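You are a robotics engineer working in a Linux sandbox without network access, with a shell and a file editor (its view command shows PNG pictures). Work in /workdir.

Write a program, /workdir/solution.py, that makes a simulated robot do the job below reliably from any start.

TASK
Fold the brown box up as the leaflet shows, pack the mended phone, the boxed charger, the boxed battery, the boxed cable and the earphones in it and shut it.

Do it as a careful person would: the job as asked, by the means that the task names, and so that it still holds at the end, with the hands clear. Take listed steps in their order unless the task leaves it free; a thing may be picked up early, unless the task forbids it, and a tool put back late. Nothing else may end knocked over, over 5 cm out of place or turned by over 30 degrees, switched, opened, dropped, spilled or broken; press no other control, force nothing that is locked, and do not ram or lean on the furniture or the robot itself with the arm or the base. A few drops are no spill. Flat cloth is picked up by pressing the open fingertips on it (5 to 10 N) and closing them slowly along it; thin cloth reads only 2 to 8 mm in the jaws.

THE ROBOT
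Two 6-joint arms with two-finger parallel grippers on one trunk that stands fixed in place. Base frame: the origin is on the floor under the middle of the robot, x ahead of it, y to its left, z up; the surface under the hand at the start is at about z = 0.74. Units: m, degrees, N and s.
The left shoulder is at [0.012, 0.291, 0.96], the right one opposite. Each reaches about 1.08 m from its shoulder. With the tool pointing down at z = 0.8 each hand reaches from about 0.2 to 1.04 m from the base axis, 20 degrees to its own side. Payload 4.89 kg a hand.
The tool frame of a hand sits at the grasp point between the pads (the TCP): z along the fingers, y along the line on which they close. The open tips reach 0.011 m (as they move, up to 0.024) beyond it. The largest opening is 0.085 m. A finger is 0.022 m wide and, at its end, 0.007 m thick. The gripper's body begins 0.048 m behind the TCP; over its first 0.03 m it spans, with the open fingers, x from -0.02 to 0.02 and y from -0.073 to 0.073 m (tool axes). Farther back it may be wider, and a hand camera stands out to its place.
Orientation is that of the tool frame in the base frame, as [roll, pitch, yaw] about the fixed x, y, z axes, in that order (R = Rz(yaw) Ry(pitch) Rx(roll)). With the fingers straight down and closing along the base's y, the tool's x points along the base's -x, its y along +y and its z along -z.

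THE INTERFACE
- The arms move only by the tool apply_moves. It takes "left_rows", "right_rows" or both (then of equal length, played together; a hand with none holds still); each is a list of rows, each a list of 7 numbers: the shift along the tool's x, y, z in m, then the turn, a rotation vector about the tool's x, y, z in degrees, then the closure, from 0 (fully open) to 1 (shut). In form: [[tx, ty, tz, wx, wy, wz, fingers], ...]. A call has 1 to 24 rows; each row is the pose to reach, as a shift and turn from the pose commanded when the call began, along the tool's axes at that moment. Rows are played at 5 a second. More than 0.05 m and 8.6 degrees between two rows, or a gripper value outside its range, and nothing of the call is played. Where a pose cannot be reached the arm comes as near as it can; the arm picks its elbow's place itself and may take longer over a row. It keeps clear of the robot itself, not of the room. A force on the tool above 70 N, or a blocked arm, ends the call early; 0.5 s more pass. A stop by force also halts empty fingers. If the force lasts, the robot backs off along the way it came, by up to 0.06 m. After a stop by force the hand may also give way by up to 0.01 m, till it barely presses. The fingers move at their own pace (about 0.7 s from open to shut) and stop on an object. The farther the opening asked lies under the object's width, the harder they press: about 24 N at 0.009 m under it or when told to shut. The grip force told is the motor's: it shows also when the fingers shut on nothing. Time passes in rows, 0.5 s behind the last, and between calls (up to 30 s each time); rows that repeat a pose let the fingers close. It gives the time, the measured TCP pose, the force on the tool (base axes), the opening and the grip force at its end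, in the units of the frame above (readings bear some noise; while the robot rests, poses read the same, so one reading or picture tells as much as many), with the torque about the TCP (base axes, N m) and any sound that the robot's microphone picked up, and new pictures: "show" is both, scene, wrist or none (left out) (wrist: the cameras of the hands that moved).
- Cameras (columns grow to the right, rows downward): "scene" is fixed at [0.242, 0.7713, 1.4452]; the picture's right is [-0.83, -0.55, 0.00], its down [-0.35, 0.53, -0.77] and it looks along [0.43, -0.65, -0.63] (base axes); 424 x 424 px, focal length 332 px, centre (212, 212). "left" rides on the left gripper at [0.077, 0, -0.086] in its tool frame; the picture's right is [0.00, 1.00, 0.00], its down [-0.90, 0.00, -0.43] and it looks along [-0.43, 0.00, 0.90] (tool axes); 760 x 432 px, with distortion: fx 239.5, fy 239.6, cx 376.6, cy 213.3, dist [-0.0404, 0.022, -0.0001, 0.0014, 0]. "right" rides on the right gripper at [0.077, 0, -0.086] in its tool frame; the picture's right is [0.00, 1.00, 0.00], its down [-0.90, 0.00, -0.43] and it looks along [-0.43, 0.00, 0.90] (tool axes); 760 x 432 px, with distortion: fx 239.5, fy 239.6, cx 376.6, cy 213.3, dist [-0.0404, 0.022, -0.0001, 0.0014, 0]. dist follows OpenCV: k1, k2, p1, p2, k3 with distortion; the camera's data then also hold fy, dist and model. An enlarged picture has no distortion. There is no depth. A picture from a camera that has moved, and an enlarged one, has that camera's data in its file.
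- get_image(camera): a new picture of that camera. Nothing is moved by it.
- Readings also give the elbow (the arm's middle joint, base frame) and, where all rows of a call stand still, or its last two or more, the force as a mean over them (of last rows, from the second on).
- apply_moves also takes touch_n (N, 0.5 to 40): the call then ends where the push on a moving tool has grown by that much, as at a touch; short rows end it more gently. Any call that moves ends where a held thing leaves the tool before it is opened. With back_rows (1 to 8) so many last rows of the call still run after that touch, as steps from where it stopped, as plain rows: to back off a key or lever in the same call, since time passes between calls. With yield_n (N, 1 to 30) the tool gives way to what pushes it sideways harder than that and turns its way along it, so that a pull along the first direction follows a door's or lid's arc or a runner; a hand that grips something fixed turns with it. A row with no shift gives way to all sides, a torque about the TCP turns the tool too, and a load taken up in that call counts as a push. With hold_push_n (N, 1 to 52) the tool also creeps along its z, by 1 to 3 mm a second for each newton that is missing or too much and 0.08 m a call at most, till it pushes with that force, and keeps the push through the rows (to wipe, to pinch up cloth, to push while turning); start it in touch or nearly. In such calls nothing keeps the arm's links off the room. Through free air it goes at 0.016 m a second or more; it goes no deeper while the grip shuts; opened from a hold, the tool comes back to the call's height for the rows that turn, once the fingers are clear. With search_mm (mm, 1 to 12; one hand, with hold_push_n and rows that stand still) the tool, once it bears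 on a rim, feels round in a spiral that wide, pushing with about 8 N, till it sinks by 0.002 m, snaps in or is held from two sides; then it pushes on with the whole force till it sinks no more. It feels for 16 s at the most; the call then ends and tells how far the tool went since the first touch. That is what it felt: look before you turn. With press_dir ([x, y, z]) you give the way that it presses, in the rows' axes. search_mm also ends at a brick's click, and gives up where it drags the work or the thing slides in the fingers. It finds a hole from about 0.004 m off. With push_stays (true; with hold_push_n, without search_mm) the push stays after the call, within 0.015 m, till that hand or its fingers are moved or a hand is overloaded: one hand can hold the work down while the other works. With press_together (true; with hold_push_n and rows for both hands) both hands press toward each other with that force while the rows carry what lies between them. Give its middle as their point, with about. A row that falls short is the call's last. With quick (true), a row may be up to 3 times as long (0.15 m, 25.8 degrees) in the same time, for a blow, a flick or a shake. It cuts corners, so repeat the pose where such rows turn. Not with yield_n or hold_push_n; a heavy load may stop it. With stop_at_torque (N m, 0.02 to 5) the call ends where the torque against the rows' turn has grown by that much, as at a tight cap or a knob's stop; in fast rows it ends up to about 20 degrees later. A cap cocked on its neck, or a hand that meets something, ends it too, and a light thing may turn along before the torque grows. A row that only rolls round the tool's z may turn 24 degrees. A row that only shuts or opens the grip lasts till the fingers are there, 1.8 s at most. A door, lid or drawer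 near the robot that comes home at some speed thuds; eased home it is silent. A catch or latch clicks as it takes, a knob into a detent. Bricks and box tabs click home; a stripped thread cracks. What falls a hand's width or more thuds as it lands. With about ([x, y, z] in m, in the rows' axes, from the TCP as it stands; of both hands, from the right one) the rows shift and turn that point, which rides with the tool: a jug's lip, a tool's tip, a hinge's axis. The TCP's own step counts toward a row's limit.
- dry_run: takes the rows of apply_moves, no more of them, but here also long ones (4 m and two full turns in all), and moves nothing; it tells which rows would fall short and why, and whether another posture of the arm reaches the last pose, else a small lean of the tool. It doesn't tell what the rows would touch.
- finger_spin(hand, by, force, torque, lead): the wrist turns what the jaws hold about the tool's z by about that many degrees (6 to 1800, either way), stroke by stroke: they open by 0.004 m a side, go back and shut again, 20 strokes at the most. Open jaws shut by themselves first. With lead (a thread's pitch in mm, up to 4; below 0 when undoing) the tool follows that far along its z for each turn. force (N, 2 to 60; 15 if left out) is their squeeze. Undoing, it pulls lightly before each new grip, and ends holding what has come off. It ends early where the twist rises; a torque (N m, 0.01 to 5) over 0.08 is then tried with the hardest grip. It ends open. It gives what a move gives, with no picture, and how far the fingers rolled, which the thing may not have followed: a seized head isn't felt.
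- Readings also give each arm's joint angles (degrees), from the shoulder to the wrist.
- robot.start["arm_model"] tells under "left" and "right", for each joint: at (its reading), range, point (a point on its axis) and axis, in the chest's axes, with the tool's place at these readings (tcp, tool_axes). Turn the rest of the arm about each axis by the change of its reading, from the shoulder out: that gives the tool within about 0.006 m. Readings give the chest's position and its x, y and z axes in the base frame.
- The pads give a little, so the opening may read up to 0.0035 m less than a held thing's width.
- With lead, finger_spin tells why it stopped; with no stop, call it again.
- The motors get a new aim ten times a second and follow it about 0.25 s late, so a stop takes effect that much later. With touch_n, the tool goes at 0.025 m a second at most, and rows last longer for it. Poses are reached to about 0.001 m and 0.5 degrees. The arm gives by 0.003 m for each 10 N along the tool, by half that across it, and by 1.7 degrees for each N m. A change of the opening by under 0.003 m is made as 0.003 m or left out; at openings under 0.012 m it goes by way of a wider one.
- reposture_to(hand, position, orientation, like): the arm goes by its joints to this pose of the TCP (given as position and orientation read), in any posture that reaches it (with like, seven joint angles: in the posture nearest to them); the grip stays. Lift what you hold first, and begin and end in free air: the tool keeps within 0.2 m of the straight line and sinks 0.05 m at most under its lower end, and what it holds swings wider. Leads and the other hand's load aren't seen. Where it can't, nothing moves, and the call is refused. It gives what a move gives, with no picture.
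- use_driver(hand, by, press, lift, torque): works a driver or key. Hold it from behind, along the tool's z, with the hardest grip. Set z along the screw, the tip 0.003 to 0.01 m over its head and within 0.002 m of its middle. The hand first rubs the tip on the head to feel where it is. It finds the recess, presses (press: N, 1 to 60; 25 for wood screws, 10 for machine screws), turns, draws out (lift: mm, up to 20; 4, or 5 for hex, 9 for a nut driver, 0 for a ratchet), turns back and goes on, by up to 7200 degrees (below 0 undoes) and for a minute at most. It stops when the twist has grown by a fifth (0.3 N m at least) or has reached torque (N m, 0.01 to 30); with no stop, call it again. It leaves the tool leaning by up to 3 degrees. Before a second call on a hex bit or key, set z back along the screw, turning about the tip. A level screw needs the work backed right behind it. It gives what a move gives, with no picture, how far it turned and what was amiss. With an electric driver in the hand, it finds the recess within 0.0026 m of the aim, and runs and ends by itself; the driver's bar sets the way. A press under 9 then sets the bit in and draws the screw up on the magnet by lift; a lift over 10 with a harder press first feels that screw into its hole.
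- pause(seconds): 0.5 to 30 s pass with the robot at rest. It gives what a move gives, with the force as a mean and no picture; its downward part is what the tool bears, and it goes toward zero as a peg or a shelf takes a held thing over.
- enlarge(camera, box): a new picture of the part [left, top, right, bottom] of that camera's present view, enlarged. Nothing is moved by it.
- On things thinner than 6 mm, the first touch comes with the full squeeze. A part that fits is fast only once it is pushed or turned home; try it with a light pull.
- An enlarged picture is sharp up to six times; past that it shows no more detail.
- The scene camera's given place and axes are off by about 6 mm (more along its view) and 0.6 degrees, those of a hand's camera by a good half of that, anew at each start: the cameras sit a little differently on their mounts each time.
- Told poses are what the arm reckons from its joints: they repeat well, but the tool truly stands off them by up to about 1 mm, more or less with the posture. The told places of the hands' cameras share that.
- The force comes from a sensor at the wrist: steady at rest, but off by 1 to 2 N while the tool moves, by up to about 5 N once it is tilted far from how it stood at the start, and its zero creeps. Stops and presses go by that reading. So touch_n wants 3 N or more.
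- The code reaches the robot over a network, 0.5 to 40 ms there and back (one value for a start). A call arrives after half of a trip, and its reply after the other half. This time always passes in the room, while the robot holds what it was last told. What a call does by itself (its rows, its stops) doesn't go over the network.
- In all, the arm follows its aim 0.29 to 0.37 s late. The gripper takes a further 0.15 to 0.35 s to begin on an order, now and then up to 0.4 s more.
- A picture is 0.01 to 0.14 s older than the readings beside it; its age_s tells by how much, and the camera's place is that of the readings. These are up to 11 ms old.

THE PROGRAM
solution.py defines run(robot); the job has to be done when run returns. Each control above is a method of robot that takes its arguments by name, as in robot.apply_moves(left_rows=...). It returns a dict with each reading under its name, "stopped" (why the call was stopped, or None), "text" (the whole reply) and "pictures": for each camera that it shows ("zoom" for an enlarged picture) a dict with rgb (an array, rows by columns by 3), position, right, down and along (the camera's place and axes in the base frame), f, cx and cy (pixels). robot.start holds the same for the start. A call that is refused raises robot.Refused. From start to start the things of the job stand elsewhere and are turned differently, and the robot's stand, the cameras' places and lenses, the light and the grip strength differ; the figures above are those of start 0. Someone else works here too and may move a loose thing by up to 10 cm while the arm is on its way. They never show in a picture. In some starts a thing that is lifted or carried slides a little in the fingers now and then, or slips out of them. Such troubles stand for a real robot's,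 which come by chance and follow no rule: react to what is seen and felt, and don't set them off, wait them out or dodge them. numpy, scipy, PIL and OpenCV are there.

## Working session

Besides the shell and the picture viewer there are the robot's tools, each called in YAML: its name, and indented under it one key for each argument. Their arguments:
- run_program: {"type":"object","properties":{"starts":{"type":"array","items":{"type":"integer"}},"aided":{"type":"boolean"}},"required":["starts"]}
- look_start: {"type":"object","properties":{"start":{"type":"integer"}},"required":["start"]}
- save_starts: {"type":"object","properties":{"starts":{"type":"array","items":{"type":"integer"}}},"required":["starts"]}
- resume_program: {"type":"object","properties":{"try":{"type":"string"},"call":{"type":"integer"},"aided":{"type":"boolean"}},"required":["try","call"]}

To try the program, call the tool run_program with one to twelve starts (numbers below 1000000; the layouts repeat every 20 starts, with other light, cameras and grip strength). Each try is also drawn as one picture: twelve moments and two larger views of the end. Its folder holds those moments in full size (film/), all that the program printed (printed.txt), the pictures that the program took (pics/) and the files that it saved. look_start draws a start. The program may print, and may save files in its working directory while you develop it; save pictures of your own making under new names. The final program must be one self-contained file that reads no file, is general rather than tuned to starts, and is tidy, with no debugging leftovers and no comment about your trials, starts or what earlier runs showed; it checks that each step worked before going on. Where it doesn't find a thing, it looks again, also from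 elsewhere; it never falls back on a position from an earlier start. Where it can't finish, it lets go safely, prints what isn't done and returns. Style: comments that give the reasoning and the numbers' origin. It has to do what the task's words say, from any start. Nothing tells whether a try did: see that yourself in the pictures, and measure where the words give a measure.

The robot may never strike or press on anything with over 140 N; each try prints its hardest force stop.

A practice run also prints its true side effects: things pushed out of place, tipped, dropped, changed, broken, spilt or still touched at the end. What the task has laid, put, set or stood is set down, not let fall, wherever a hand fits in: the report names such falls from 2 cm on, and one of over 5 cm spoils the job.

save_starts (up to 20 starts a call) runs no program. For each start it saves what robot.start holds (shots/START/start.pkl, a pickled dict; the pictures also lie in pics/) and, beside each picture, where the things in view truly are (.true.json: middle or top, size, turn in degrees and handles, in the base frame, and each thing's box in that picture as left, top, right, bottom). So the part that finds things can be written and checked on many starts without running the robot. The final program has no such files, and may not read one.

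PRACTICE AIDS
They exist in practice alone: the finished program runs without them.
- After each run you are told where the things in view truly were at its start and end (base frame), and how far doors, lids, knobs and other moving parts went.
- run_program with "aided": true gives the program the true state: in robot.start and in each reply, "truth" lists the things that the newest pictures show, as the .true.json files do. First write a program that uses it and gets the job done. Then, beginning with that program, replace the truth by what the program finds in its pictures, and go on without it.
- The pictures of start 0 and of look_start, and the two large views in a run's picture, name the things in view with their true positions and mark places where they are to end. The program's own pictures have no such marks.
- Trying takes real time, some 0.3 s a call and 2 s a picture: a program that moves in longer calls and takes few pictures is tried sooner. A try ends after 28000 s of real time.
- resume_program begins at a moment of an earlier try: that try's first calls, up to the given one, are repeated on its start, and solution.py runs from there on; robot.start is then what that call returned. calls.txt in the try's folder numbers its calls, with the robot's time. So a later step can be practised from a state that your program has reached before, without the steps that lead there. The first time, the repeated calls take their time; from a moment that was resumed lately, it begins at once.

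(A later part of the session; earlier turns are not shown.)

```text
truly, parts that move: brown box left front ear turns from 90 (shut) to 0 (open) degrees: -0 at the start, -74.6 to 144.6 on the way, 89.6 at the end; brown box front wall turns from 90 (shut) to 0 (open) degrees: -0 at the start, -0 to 90.7 on the way, 89.5 at the end; brown box wall top turns from 90 (shut) to 0 (open) degrees: -0 at the start, -0 to 98.5 on the way, 79 at the end; brown box inner wall turns from 90 (shut) to 0 (open) degrees: 0 at the start, 0 to 118.8 on the way, 99.9 at the end; brown box left side turns from 90 (shut) to 0 (open) degrees: 0 at the start, 0 to 159.6 on the way, 89.4 at the end; brown box left back ear turns from 90 (shut) to 0 (open) degrees: 0 at the start, -74.5 to 140.3 on the way, 90 at the end; brown box right front ear turns from 90 (shut) to 0 (open) degrees: -0 at the start, -73.3 to 144.2 on the way, 89.6 at the end; brown box back wall turns from 90 (shut) to 0 (open) degrees: -0 at the start, -0.1 to 90.6 on the way, 90.5 at the end
The box is folded, packed and shut.

start 59: the program ran to its end; ended at 1043 s after 419 calls; force stops 0; side effects: none; picture: runs/095_start59/film.png
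truly, at the start (base frame, m): brown box middle [0.591, 0.065, 0.741], turned -125.0 degrees; mended phone middle [0.58, -0.243, 0.754], turned 178.0 degrees; brown box inside top [0.593, 0.064, 0.743], turned -125.0 degrees; boxed charger middle [0.597, -0.334, 0.758], turned 171.0 degrees; boxed battery middle [0.492, -0.325, 0.754], turned 180.0 degrees; boxed cable middle [0.588, -0.424, 0.755], turned 177.0 degrees; earphones middle [0.484, -0.415, 0.755], turned 169.0 degrees; small black mat middle [0.541, -0.335, 0.743], turned 175.0 degrees; brown box front wall middle [0.506, 0.125, 0.741], turned to -0.0 degrees (shut 90.0, open 0.0); brown box right side middle [0.515, -0.045, 0.741], turned to 0.0 degrees (shut 90.0, open 0.0); brown box wall top middle [0.484, 0.139, 0.741], turned to -0.0 degrees (shut 90.0, open 0.0); brown box back wall middle [0.677, 0.006, 0.741], turned to -0.0 degrees (shut 90.0, open 0.0); brown box inner wall middle [0.464, 0.154, 0.741], turned to 0.0 degrees (shut 90.0, open 0.0); brown box right front ear middle [0.427, 0.016, 0.741], turned to -0.0 degrees (shut 90.0, open 0.0); brown box left side middle [0.668, 0.175, 0.741], turned to 0.0 degrees (shut 90.0, open 0.0); brown box right back ear middle [0.6, -0.104, 0.741], turned to 0.0 degrees (shut 90.0, open 0.0)
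truly, at the end (base frame, m): brown box middle [0.551, 0.057, 0.741], turned -113.0 degrees; small black mat middle [0.541, -0.334, 0.743], turned 175.0 degrees; white plug middle [0.527, 0.619, 0.751], turned -90.0 degrees; white lead middle [0.433, 0.665, 0.749]; mini computer middle [0.642, 0.647, 0.774], turned -90.0 degrees; white plug middle [0.527, 0.711, 0.751], turned -90.0 degrees; yellow plug middle [0.529, 0.759, 0.752], turned -90.0 degrees; brown box right side middle [0.509, -0.046, 0.764], turned to 89.9 degrees (shut 90.0, open 0.0); brown box right lid wing middle [0.512, -0.043, 0.767], turned to 87.6 degrees (shut 90.0, open 0.0); service box middle [0.642, 0.76, 0.774], turned -90.0 degrees; yellow lead middle [0.433, 0.805, 0.749]
truly, parts that move: brown box front wall turns from 90 (shut) to 0 (open) degrees: -0 at the start, -0 to 90.7 on the way, 89.4 at the end; brown box right side turns from 90 (shut) to 0 (open) degrees: 0 at the start, 0 to 159.5 on the way, 89.9 at the end; brown box wall top turns from 90 (shut) to 0 (open) degrees: -0 at the start, -0 to 98.5 on the way, 82.1 at the end; brown box back wall turns from 90 (shut) to 0 (open) degrees: -0 at the start, -0.1 to 90.6 on the way, 90.5 at the end; brown box inner wall turns from 90 (shut) to 0 (open) degrees: 0 at the start, 0 to 115.6 on the way, 96.9 at the end; brown box right front ear turns from 90 (shut) to 0 (open) degrees: -0 at the start, -74.1 to 142 on the way, 89.6 at the end; brown box left side turns from 90 (shut) to 0 (open) degrees: 0 at the start, 0 to 159.2 on the way, 89.6 at the end; brown box right back ear turns from 90 (shut) to 0 (open) degrees: 0 at the start, -74 to 144.5 on the way, 88.1 at the end
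The box is folded, packed and shut.

start 67: the program ran to its end; ended at 1231 s after 449 calls; force stops 0; side effects: none; picture: runs/095_start67/film.png
truly, at the start (base frame, m): brown box middle [0.57, 0.38, 0.741], turned -63.0 degrees; mended phone middle [0.813, 0.176, 0.754], turned -91.0 degrees; brown box inside top [0.572, 0.38, 0.743], turned -63.0 degrees; boxed charger middle [0.905, 0.195, 0.758], turned -98.0 degrees; boxed battery middle [0.897, 0.09, 0.754], turned -89.0 degrees; boxed cable middle [0.994, 0.189, 0.755], turned -92.0 degrees; earphones middle [0.987, 0.084, 0.755], turned -100.0 degrees; brown box left side middle [0.508, 0.499, 0.741], turned to 0.0 degrees (shut 90.0, open 0.0); brown box left back ear middle [0.6, 0.546, 0.741], turned to 0.0 degrees (shut 90.0, open 0.0); brown box back wall middle [0.663, 0.428, 0.741], turned to -0.0 degrees (shut 90.0, open 0.0); brown box left front ear middle [0.414, 0.449, 0.741], turned to -0.0 degrees (shut 90.0, open 0.0); brown box front wall middle [0.478, 0.332, 0.741], turned to -0.0 degrees (shut 90.0, open 0.0); brown box wall top middle [0.455, 0.32, 0.741], turned to -0.0 degrees (shut 90.0, open 0.0); brown box left lid wing middle [0.696, 0.585, 0.741], turned to 0.0 degrees (shut 90.0, open 0.0); brown box lid middle [0.751, 0.473, 0.741], turned to 0.0 degrees (shut 90.0, open 0.0); brown box inner wall middle [0.432, 0.308, 0.741], turned to -0.0 degrees (shut 90.0, open 0.0)
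truly, at the end (base frame, m): box folding leaflet middle [0.553, 0.886, 0.873], turned -48.0 degrees; brown box right back ear middle [0.501, 0.453, 0.764], turned to 90.0 degrees (shut 90.0, open 0.0); white plug middle [0.183, 0.846, 0.751], turned -45.0 degrees; brown box right lid wing middle [0.567, 0.498, 0.767], turned to 87.6 degrees (shut 90.0, open 0.0); brown box right side middle [0.567, 0.502, 0.764], turned to 89.9 degrees (shut 90.0, open 0.0); mini computer middle [0.244, 0.947, 0.774], turned -45.0 degrees; white lead middle [0.084, 0.812, 0.749]; brown box back wall middle [0.526, 0.371, 0.764], turned to 90.5 degrees (shut 90.0, open 0.0); brown box lid middle [0.598, 0.395, 0.785], turned to 90.9 degrees (shut 90.0, open 0.0); white plug middle [0.118, 0.911, 0.751], turned -45.0 degrees
truly, parts that move: brown box left side turns from 90 (shut) to 0 (open) degrees: 0 at the start, 0 to 159.8 on the way, 90 at the end; brown box left back ear turns from 90 (shut) to 0 (open) degrees: 0 at the start, -75.2 to 146.7 on the way, 90 at the end; brown box back wall turns from 90 (shut) to 0 (open) degrees: -0 at the start, -0.3 to 90.6 on the way, 90.5 at the end; brown box left front ear turns from 90 (shut) to 0 (open) degrees: -0 at the start, -75.2 to 143.2 on the way, 89.6 at the end; brown box front wall turns from 90 (shut) to 0 (open) degrees: -0 at the start, -0 to 90.6 on the way, 89.4 at the end; brown box wall top turns from 90 (shut) to 0 (open) degrees: -0 at the start, -0 to 98.5 on the way, 92.1 at the end; brown box left lid wing turns from 90 (shut) to 0 (open) degrees: 0 at the start, 0 to 103.3 on the way, 87.6 at the end; brown box lid turns from 90 (shut) to 0 (open) degrees: 0 at the start, -0.1 to 90.9 on the way, 90.9 at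 the end
The box is folded, packed and shut.

start 73: the program ran to its end; ended at 1036 s after 428 calls; force stops 0; side effects: none; picture: runs/095_start73/film.png
truly, at the start (base frame, m): brown box middle [0.641, -0.051, 0.741], turned -61.0 degrees; mended phone middle [0.86, -0.431, 0.754], turned 87.0 degrees; brown box inside top [0.643, -0.05, 0.743], turned -61.0 degrees; boxed charger middle [0.768, -0.446, 0.758], turned 80.0 degrees; boxed battery middle [0.78, -0.342, 0.754], turned 89.0 degrees; boxed cable middle [0.679, -0.436, 0.755], turned 86.0 degrees; earphones middle [0.69, -0.331, 0.755], turned 78.0 degrees; brown box front wall middle [0.55, -0.102, 0.741], turned to -0.0 degrees (shut 90.0, open 0.0); brown box left front ear middle [0.482, 0.013, 0.741], turned to -0.0 degrees (shut 90.0, open 0.0); brown box wall top middle [0.528, -0.115, 0.741], turned to -0.0 degrees (shut 90.0, open 0.0); brown box left side middle [0.575, 0.066, 0.741], turned to 0.0 degrees (shut 90.0, open 0.0); brown box inner wall middle [0.506, -0.127, 0.741], turned to 0.0 degrees (shut 90.0, open 0.0); brown box back wall middle [0.732, 0.0, 0.741], turned to -0.0 degrees (shut 90.0, open 0.0); brown box left back ear middle [0.666, 0.117, 0.741], turned to 0.0 degrees (shut 90.0, open 0.0); brown box right front ear middle [0.614, -0.22, 0.741], turned to -0.0 degrees (shut 90.0, open 0.0); brown box right side middle [0.707, -0.168, 0.741], turned to 0.0 degrees (shut 90.0, open 0.0)
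truly, at the end (base frame, m): brown box middle [0.606, -0.055, 0.741], turned -61.0 degrees; brown box wall top middle [0.537, -0.093, 0.787], turned to 90.3 degrees (shut 90.0, open 0.0); brown box front wall middle [0.534, -0.095, 0.764], turned to 89.3 degrees (shut 90.0, open 0.0); brown box inner wall middle [0.54, -0.091, 0.764], turned to 88.8 degrees (shut 90.0, open 0.0); brown box lid flap middle [0.547, -0.088, 0.767], turned to 102.3 degrees (shut 90.0, open 0.0); brown box right lid wing middle [0.66, -0.148, 0.768], turned to 87.5 degrees (shut 90.0, open 0.0); brown box right side middle [0.66, -0.153, 0.764], turned to 89.2 degrees (shut 90.0, open 0.0); brown box lid middle [0.61, -0.053, 0.786], turned to 90.2 degrees (shut 90.0, open 0.0); brown box left side middle [0.551, 0.043, 0.764], turned to 89.6 degrees (shut 90.0, open 0.0); brown box left lid wing middle [0.555, 0.04, 0.768], turned to 87.6 degrees (shut 90.0, open 0.0); small black mat middle [0.769, -0.391, 0.743], turned 84.0 degrees; brown box left back ear middle [0.632, 0.058, 0.764], turned to 90.0 degrees (shut 90.0, open 0.0)
truly, parts that move: brown box front wall turns from 90 (shut) to 0 (open) degrees: -0 at the start, -0 to 90.6 on the way, 89.3 at the end; brown box left front ear turns from 90 (shut) to 0 (open) degrees: -0 at the start, -75.6 to 143.4 on the way, 89.6 at the end; brown box wall top turns from 90 (shut) to 0 (open) degrees: -0 at the start, -0 to 98.5 on the way, 90.3 at the end; brown box left side turns from 90 (shut) to 0 (open) degrees: 0 at the start, 0 to 160 on the way, 89.6 at the end; brown box inner wall turns from 90 (shut) to 0 (open) degrees: 0 at the start, 0 to 109.9 on the way, 88.8 at the end; brown box back wall turns from 90 (shut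) to 0 (open) degrees: -0 at the start, -0.1 to 90.5 on the way, 90.5 at the end; brown box left back ear turns from 90 (shut) to 0 (open) degrees: 0 at the start, -75.6 to 145.5 on the way, 90 at the end; brown box right front ear turns from 90 (shut) to 0 (open) degrees: -0 at the start, -73.7 to 144.1 on the way, 89.6 at the end
The box is folded, packed and shut.

start 77: the program ran to its end; ended at 1031 s after 421 calls; force stops 0; side effects: none; picture: runs/095_start77/film.png
truly, at the start (base frame, m): brown box middle [0.551, 0.032, 0.741], turned -104.0 degrees; mended phone middle [0.744, -0.255, 0.754], turned 163.0 degrees; brown box inside top [0.553, 0.032, 0.743], turned -104.0 degrees; boxed charger middle [0.736, -0.348, 0.758], turned 156.0 degrees; boxed battery middle [0.638, -0.312, 0.754], turned 165.0 degrees; boxed cable middle [0.705, -0.433, 0.755], turned 162.0 degrees; earphones middle [0.606, -0.396, 0.755], turned 154.0 degrees; brown box back wall middle [0.652, 0.006, 0.741], turned to -0.0 degrees (shut 90.0, open 0.0); brown box left back ear middle [0.685, 0.136, 0.741], turned to 0.0 degrees (shut 90.0, open 0.0); brown box left side middle [0.585, 0.162, 0.741], turned to 0.0 degrees (shut 90.0, open 0.0); brown box lid middle [0.748, -0.019, 0.741], turned to 0.0 degrees (shut 90.0, open 0.0); brown box left lid wing middle [0.782, 0.101, 0.741], turned to 0.0 degrees (shut 90.0, open 0.0); brown box front wall middle [0.45, 0.058, 0.741], turned to -0.0 degrees (shut 90.0, open 0.0); brown box right back ear middle [0.618, -0.123, 0.741], turned to 0.0 degrees (shut 90.0, open 0.0); brown box left front ear middle [0.481, 0.189, 0.741], turned to -0.0 degrees (shut 90.0, open 0.0); brown box right side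 middle [0.518, -0.098, 0.741], turned to 0.0 degrees (shut 90.0, open 0.0)
truly, at the end (base frame, m): brown box middle [0.578, 0.039, 0.741], turned -107.0 degrees; white plug middle [0.577, 0.619, 0.751], turned -90.0 degrees; small black mat middle [0.683, -0.334, 0.743], turned 160.0 degrees; white lead middle [0.483, 0.665, 0.749]; brown box right side middle [0.545, -0.067, 0.764], turned to 90.1 degrees (shut 90.0, open 0.0); brown box right lid wing middle [0.548, -0.064, 0.767], turned to 87.6 degrees (shut 90.0, open 0.0); brown box left side middle [0.611, 0.146, 0.764], turned to 90.0 degrees (shut 90.0, open 0.0); brown box left lid wing middle [0.612, 0.142, 0.767], turned to 87.6 degrees (shut 90.0, open 0.0); mini computer middle [0.692, 0.647, 0.774], turned -90.0 degrees; brown box wall top middle [0.503, 0.062, 0.786], turned to 93.6 degrees (shut 90.0, open 0.0)
truly, parts that move: brown box back wall turns from 90 (shut) to 0 (open) degrees: -0 at the start, -0.1 to 90.6 on the way, 90.5 at the end; brown box left back ear turns from 90 (shut) to 0 (open) degrees: 0 at the start, -75.1 to 144.4 on the way, 90 at the end; brown box left side turns from 90 (shut) to 0 (open) degrees: 0 at the start, 0 to 159.8 on the way, 90 at the end; brown box lid turns from 90 (shut) to 0 (open) degrees: 0 at the start, -0.1 to 91.3 on the way, 91.3 at the end; brown box left lid wing turns from 90 (shut) to 0 (open) degrees: 0 at the start, 0 to 100 on the way, 87.6 at the end; brown box front wall turns from 90 (shut) to 0 (open) degrees: -0 at the start, -0 to 90.7 on the way, 89.4 at the end; brown box right back ear turns from 90 (shut) to 0 (open) degrees: 0 at the start, -75.2 to 144.4 on the way, 89.3 at the end; brown box left front ear turns from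 90 (shut) to 0 (open) degrees: -0 at the start, -75.2 to 147.3 on the way, 89.6 at the end
The box is folded, packed and shut.

start 70: the program ran to its end; ended at 1096 s after 441 calls; force stops 0; side effects: none; picture: runs/095_start70/film.png
truly, at the start (base frame, m): brown box middle [0.606, -0.025, 0.741], turned -3.0 degrees; mended phone middle [0.741, -0.54, 0.754], turned 42.0 degrees; brown box inside top [0.606, -0.023, 0.743], turned -3.0 degrees; boxed charger middle [0.664, -0.486, 0.758], turned 35.0 degrees; boxed battery middle [0.746, -0.419, 0.754], turned 44.0 degrees; boxed cable middle [0.607, -0.416, 0.755], turned 41.0 degrees; earphones middle [0.689, -0.35, 0.755], turned 33.0 degrees; brown box back wall middle [0.611, 0.08, 0.741], turned to -0.0 degrees (shut 90.0, open 0.0); brown box left back ear middle [0.477, 0.085, 0.741], turned to 0.0 degrees (shut 90.0, open 0.0); brown box left side middle [0.472, -0.019, 0.741], turned to 0.0 degrees (shut 90.0, open 0.0); brown box lid middle [0.615, 0.178, 0.741], turned to 0.0 degrees (shut 90.0, open 0.0); brown box left lid wing middle [0.491, 0.187, 0.741], turned to 0.0 degrees (shut 90.0, open 0.0); brown box front wall middle [0.602, -0.129, 0.741], turned to -0.0 degrees (shut 90.0, open 0.0); brown box right back ear middle [0.745, 0.073, 0.741], turned to 0.0 degrees (shut 90.0, open 0.0); brown box left front ear middle [0.468, -0.125, 0.741], turned to -0.0 degrees (shut 90.0, open 0.0); brown box right side middle [0.74, -0.031, 0.741], turned to 0.0 degrees (shut 90.0, open 0.0)
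truly, at the end (base frame, m): brown box middle [0.558, 0.001, 0.741], turned -51.0 degrees; brown box inside top [0.559, 0.002, 0.743], turned -51.0 degrees; white plug middle [0.577, 0.569, 0.751], turned -90.0 degrees; white lead middle [0.483, 0.615, 0.749]; mini computer middle [0.692, 0.597, 0.774], turned -90.0 degrees; brown box wall top middle [0.497, -0.048, 0.786], turned to 93.4 degrees (shut 90.0, open 0.0); small black mat middle [0.704, -0.447, 0.743], turned 39.0 degrees; brown box front wall middle [0.494, -0.05, 0.764], turned to 89.4 degrees (shut 90.0, open 0.0); brown box inner wall middle [0.5, -0.046, 0.764], turned to 85.6 degrees (shut 90.0, open 0.0); brown box right side middle [0.628, -0.086, 0.764], turned to 90.0 degrees (shut 90.0, open 0.0); brown box right lid wing middle [0.627, -0.082, 0.767], turned to 87.6 degrees (shut 90.0, open 0.0); brown box left back ear middle [0.565, 0.117, 0.764], turned to 90.0 degrees (shut 90.0, open 0.0); brown box left lid wing middle [0.492, 0.086, 0.767], turned to 87.6 degrees (shut 90.0, open 0.0); brown box left side middle [0.488, 0.088, 0.764], turned to 90.0 degrees (shut 90.0, open 0.0); brown box lid middle [0.561, 0.004, 0.784], turned to 91.3 degrees (shut 90.0, open 0.0)
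truly, parts that move: brown box back wall turns from 90 (shut) to 0 (open) degrees: -0 at the start, -0.1 to 90.5 on the way, 90.5 at the end; brown box left back ear turns from 90 (shut) to 0 (open) degrees: 0 at the start, -75.7 to 148.7 on the way, 90 at the end; brown box left side turns from 90 (shut) to 0 (open) degrees: 0 at the start, 0 to 160 on the way, 90 at the end; brown box lid turns from 90 (shut) to 0 (open) degrees: 0 at the start, 0 to 91.3 on the way, 91.3 at the end; brown box left lid wing turns from 90 (shut) to 0 (open) degrees: 0 at the start, 0 to 101 on the way, 87.6 at the end; brown box front wall turns from 90 (shut) to 0 (open) degrees: -0 at the start, -0 to 90.7 on the way, 89.4 at the end; brown box right back ear turns from 90 (shut) to 0 (open) degrees: 0 at the start, -72.3 to 145.1 on the way, 89.1 at the end; brown box left front ear turns from 90 (shut) to 0 (open) degrees: -0 at the start, -75.7 to 149.2 on the way, 89.6 at the end
The box is folded, packed and shut.
```

```bash
cd /workdir; dev/tq.sh 095
```

```text
== 095_start40 err ok ['bw=44/45']  l=16/16 l=66/66 l=90/91
   SHORT#166 l n1
   inner wall: the left hand was stopped: the arm fell short of its pose
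== 095_start44 err ok ['bw=45/45']  l=16/17 l=64/62 l=90/91
   left wing: the edge of the left wing was not where it was seen
      stop 609.5 row 3 (left hand): the force on the tool passed its limit a
   SHORT#234 l n1
   AGAIN 618 #238 left wing by right score 21 v0 skew 0.05 pin (192,  after:  l err=[-0.1, -0.8],-0.0 lw=2/0
   AGAIN 763 #288 flap by right score 10 v5 skew 0.22 pin (160, 70) 3 after:  r err=[-3.0, -0.1],-0.3 f=98/99
== 095_start45 err ok ['bw=41/40']  l=21/20 l=64/64 l=90/91
== 095_start46 err ok ['bw=45/45']  l=24/16 l=68/68 l=89/91
== 095_start48 err ok ['bw=42/43']  l=18/18 l=69/68 l=89/91
== 095_start52 err ok ['bw=46/46']  l=14/16 l=63/62 l=87/91 l=90/91
   inner wall: the tabs stuck short of their slots
   AGAIN 499 #193 inner wall by left score 27 v0 skew 0.00 pin (35, - after:  r err=[1.1, -0.6],-0.1 fw=50/52 wt=52/45 iw=11/16
   SHORT#220 l n1
   inner wall: the left hand was stopped: the arm fell short of its pose
   boxed battery: the fingers did not close on it as they should
   982 #380 search boxed battery
      found battery face up [ 0.621 -0.338  0.746] 260 true [0.62, -0.339, 0.754] -101 tilt 0 age 0
== 095_start56 err ok ['bw=45/45']  l=12/14 l=62/62 l=90/91
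   SHORT#168 r n1
   inner wall: the right hand was stopped: the arm fell short of its pose
   AGAIN 444 #173 inner wall by left score 30 v0 skew 0.00 pin (35, - after:  r err=[2.3, -0.9],-0.3 fw=87/90 wt=47/78 iw=44/101 rfe=82/90
   SHORT#199 l n1
   inner wall: the left hand was stopped: the arm fell short of its pose
   AGAIN 520 #204 inner wall by right score 27 v3 skew 0.00 pin (35,  after:  l err=[2.1, -0.3],-0.0 fw=89/90 wt=50/78 iw=44/101 rfe=82/90
   SHORT#229 r n1
   inner wall: the right hand was stopped: the arm fell short of its pose
== 095_start59 err ok ['bw=44/45']  l=13/14 l=64/63 l=90/91
   SHORT#175 l n1
   inner wall: the left hand was stopped: the arm fell short of its pose
== 095_start67 err ok ['bw=44/45']  l=14/14 l=68/67 l=90/91
== 095_start70 err ok ['bw=42/42']  l=19/19 l=67/66 l=90/91
   mended phone: the fingers came down on something
   835 #310 search mended phone
      found phone face up [ 0.738 -0.502  0.746] 47 true [0.737, -0.501, 0.754] 46 tilt 0 age 0
== 095_start73 err ok ['bw=43/44']  l=15/16 l=60/60 l=90/90
   boxed charger: the right hand was stopped: row 13 (right hand): the held thing left the tool; the commanded pose is now the measured one
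   828 #321 search boxed charger
      found charger face up [ 0.694 -0.26   0.74 ] 58 true [0.695, -0.264, 0.757] 61 tilt 9 age 0
== 095_start77 err ok ['bw=44/45']  l=16/15 l=66/66 l=90/91
   SHORT#94 r n6 
```

```bash
cd /workdir && ls && wc -l src/*.py && cat dev/ed.py && cat dev/mk.sh && grep -n "^class \|^def " src/h_steps.py
```

```text
__pycache__
dev
overview.py
pics
runs
shots
solution.py
src
src_bak_0740
src_bak_0935
src_bak_1100
src_bak_1150
src_bak_1320
start0
    74 src/a_head.py
    86 src/b_arm.py
   136 src/c_card.py
   248 src/d_view.py
   153 src/e_room.py
   195 src/f_things.py
   136 src/g_rig.py
   493 src/h_steps.py
   354 src/i_plan.py
   580 src/k_job.py
    14 src/z_run.py
  2469 total
def sub(f,a,b):
    s=open(f).read()
    if s.count(a)!=1: print('!! SUB',f,repr(a[:70]),s.count(a)); return
    open(f,'w').write(s.replace(a,b))
def between(f,a,b,new):
    s=open(f).read(); i=s.find(a); j=len(s) if b is None else s.find(b,i)
    if i<0 or j<0: print('!! BETWEEN',f,repr(a[:70]),i,j); return
    open(f,'w').write(s[:i]+new+s[j:])
A,B,C,D,E,F,G,H,I,J,K=['/workdir/src/'+n+'.py' for n in 'a_head b_arm c_card d_view e_room f_things g_rig h_steps i_plan j_x k_job'.split()]
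#!/bin/sh
cd /workdir; cat src/[a-y]_*.py dev/hook.py "$@" > solution.py; python3 -m py_compile solution.py
11:class Step:
40:class Fold(Step):
150:class Ears(Step):
202:class FrontWall(Fold):
219:class Roll(Step):
326:def on_lid(back_wall, lid, along, inward):
332:class BackWall(Step):
382:class Shut(Step):
479:def leaflet():
```

```bash
cd /workdir && cat src/g_rig.py
```

```text
# ---------------------------------------------------------------------------------------------- moving

class Rig:
    """The robot's two hands, driven by poses in the base frame."""

    def __init__(self, robot):
        self.robot, self.readings = robot, dict(robot.start)
        self.arms = {hand: Arm(robot.start, hand) for hand in HANDS}
        self.mounts = {camera: np.zeros(6) for camera in HANDS + ('scene',)}
        self.at = {hand: self.measured(hand) for hand in HANDS}   # the poses last commanded
        self.adrift = set()    # hands whose command has crept in a push, by an amount that is not told
        self.clicks = 0        # heard so far

    def note(self, reply):
        self.readings.update(reply)
        self.clicks += str(reply.get('heard') or '').count('click')
        return reply

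    def measured(self, hand):
        R = Rotation.from_euler('xyz', self.readings[hand + '_orientation'], degrees=True).as_matrix()
        return Pose(np.array(self.readings[hand + '_position']), R, min(self.width(hand), OPEN))

    def width(self, hand):
        return 1000 * self.readings[hand + '_grip_width']

    def force(self, hand):
        return np.array(self.readings[hand + '_ft_force'])

    def balls(self, hand):
        return self.arms[hand].hull([self.at[hand]])[0][0]

    def view(self, camera, picture=None):
        if picture is None:
            picture = self.note(self.robot.get_image(camera=camera))['pictures'][camera]
        view = View(picture, camera, self.mounts)
        for hand in HANDS:
            shown = Arm.LINKS if hand == camera else slice(None)
            view.hide(self.balls(hand)[shown], Arm.RADII[shown])
        return view

    def wait(self, seconds):
        self.note(self.robot.pause(seconds=seconds))

    def play(self, paths, step=0.04, rest=0, **options):
        """Take each hand through its poses, by at most step (m) a row, then stand for rest rows.

        Returns why the robot stopped early, or None.
        """
        rows = {hand: [self.at[hand]] for hand in paths}
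        for goals in zip(*paths.values()):
            legs = [(rows[hand][-1], goal) for hand, goal in zip(paths, goals)]
            count = int(np.ceil(max(max(np.linalg.norm(b.p - a.p) / step, angle_between(a.R, b.R) / 8, 1)
                                    for a, b in legs) - 1e-6))
            for hand, (a, b) in zip(paths, legs):
                spin = Rotation.from_matrix(a.R.T @ b.R).as_rotvec()
                rows[hand] += [Pose(a.p + (b.p - a.p) * k, a.R @ cv2.Rodrigues(spin * k)[0], b.w)
                               for k in np.arange(1, count + 1) / count]
        rows = {hand: poses[1:] + poses[-1:] * rest for hand, poses in rows.items()}
        for first in range(0, len(next(iter(rows.values()))), 24):
            batch = {hand: poses[first:first + 24] for hand, poses in rows.items()}
            try:
                stopped = self.note(self.robot.apply_moves(
                    **{hand + '_rows': [self.row(hand, pose) for pose in poses] for hand, poses in batch.items()},
                    **options))['stopped']
            except self.robot.Refused as refusal:
                raise Failed(f'a move was refused: {refusal}')
            pushing = 'hold_push_n' in options
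            if not stopped and not pushing and any(self.short(hand, batch[hand][-1]) for hand in batch):
                self.wait(0.5)   # after fast rows the arm may only be late
            for hand, poses in batch.items():
                goal, now, force = poses[-1], self.measured(hand), self.force(hand)
                if pushing:
                    # The command lies deeper than the tool by the arm's give: 0.3 mm/N along it, 0.2 across.
                    goal = goal._replace(p=now.p - now.R @ ([2e-4, 2e-4, 3e-4] * (force @ now.R)))
                    self.adrift.add(hand)
                elif stopped or (hand in self.adrift and rest and np.linalg.norm(force) < 4):
                    goal = now._replace(w=goal.w)
                    self.adrift.discard(hand)
                elif self.short(hand, goal):
                    goal, stopped = now._replace(w=goal.w), 'the arm fell short of its pose'
                self.at[hand] = goal
            if stopped:
                return stopped
        return None

    def short(self, hand, pose):
        """Whether the hand stands farther from a pose than the force on it accounts for."""
        off = np.linalg.norm(self.measured(hand).p - pose.p)
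        return hand not in self.adrift and off > 0.006 + 0.0004 * np.linalg.norm(self.force(hand))

    def row(self, hand, pose):
        p, R, _ = self.at[hand]
        spin = np.degrees(Rotation.from_matrix(R.T @ pose.R).as_rotvec())
        return [float(value) for value in (*((pose.p - p) @ R), *spin, np.clip(1 - pose.w / OPEN, 0, 1))]

    def move(self, hand, *poses, **options):
        """A move that nothing is expected to stop."""
        stopped = self.play({hand: poses}, **options)
        if stopped:
            raise Failed(f'the {hand} hand was stopped: {stopped}')

    def touch(self, hand, pose, newtons=3, step=0.002):
        """Go slowly toward a pose; tells whether something was touched on the way."""
        return self.play({hand: [pose]}, step, touch_n=newtons) is not None

    def push(self, hand, way, newtons, rows=6):
        """Creep along a direction of the base frame until the tool pushes that hard, and keep pushing."""
        self.play({hand: [self.at[hand]]}, rest=rows, hold_push_n=newtons, push_stays=True,
                  press_dir=[float(value) for value in way @ self.at[hand].R])

    def squeeze(self, hand, *poses, **options):
        """A move with card between the jaws. Card that gives way reads as lost, so such a stop is gone past."""
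        for _ in range(5):
            stopped = self.play({hand: poses}, **options)
            if not stopped:
                return
            if 'held thing' not in stopped:
                raise Failed(f'the {hand} hand was stopped: {stopped}')
            poses = poses[np.argmin([np.linalg.norm(pose.p - self.at[hand].p) for pose in poses]):]

    def grip(self, hand, w):
        self.squeeze(hand, self.at[hand]._replace(w=w), rest=3)


def aimed(eye, target, side):
    """The open hand with its camera at eye, on the given level side of the tool, looking at the target.

    The target shows 12 degrees above the middle of the picture, clear of the fingers.
    """
    sight = unit(target - eye)
    y = unit(np.cross(sight, side))
    z = turn(y, 13) @ sight
    R = np.array([np.cross(y, z), y, z]).T
    return Pose(eye - R @ CAMERA, R, OPEN)
```

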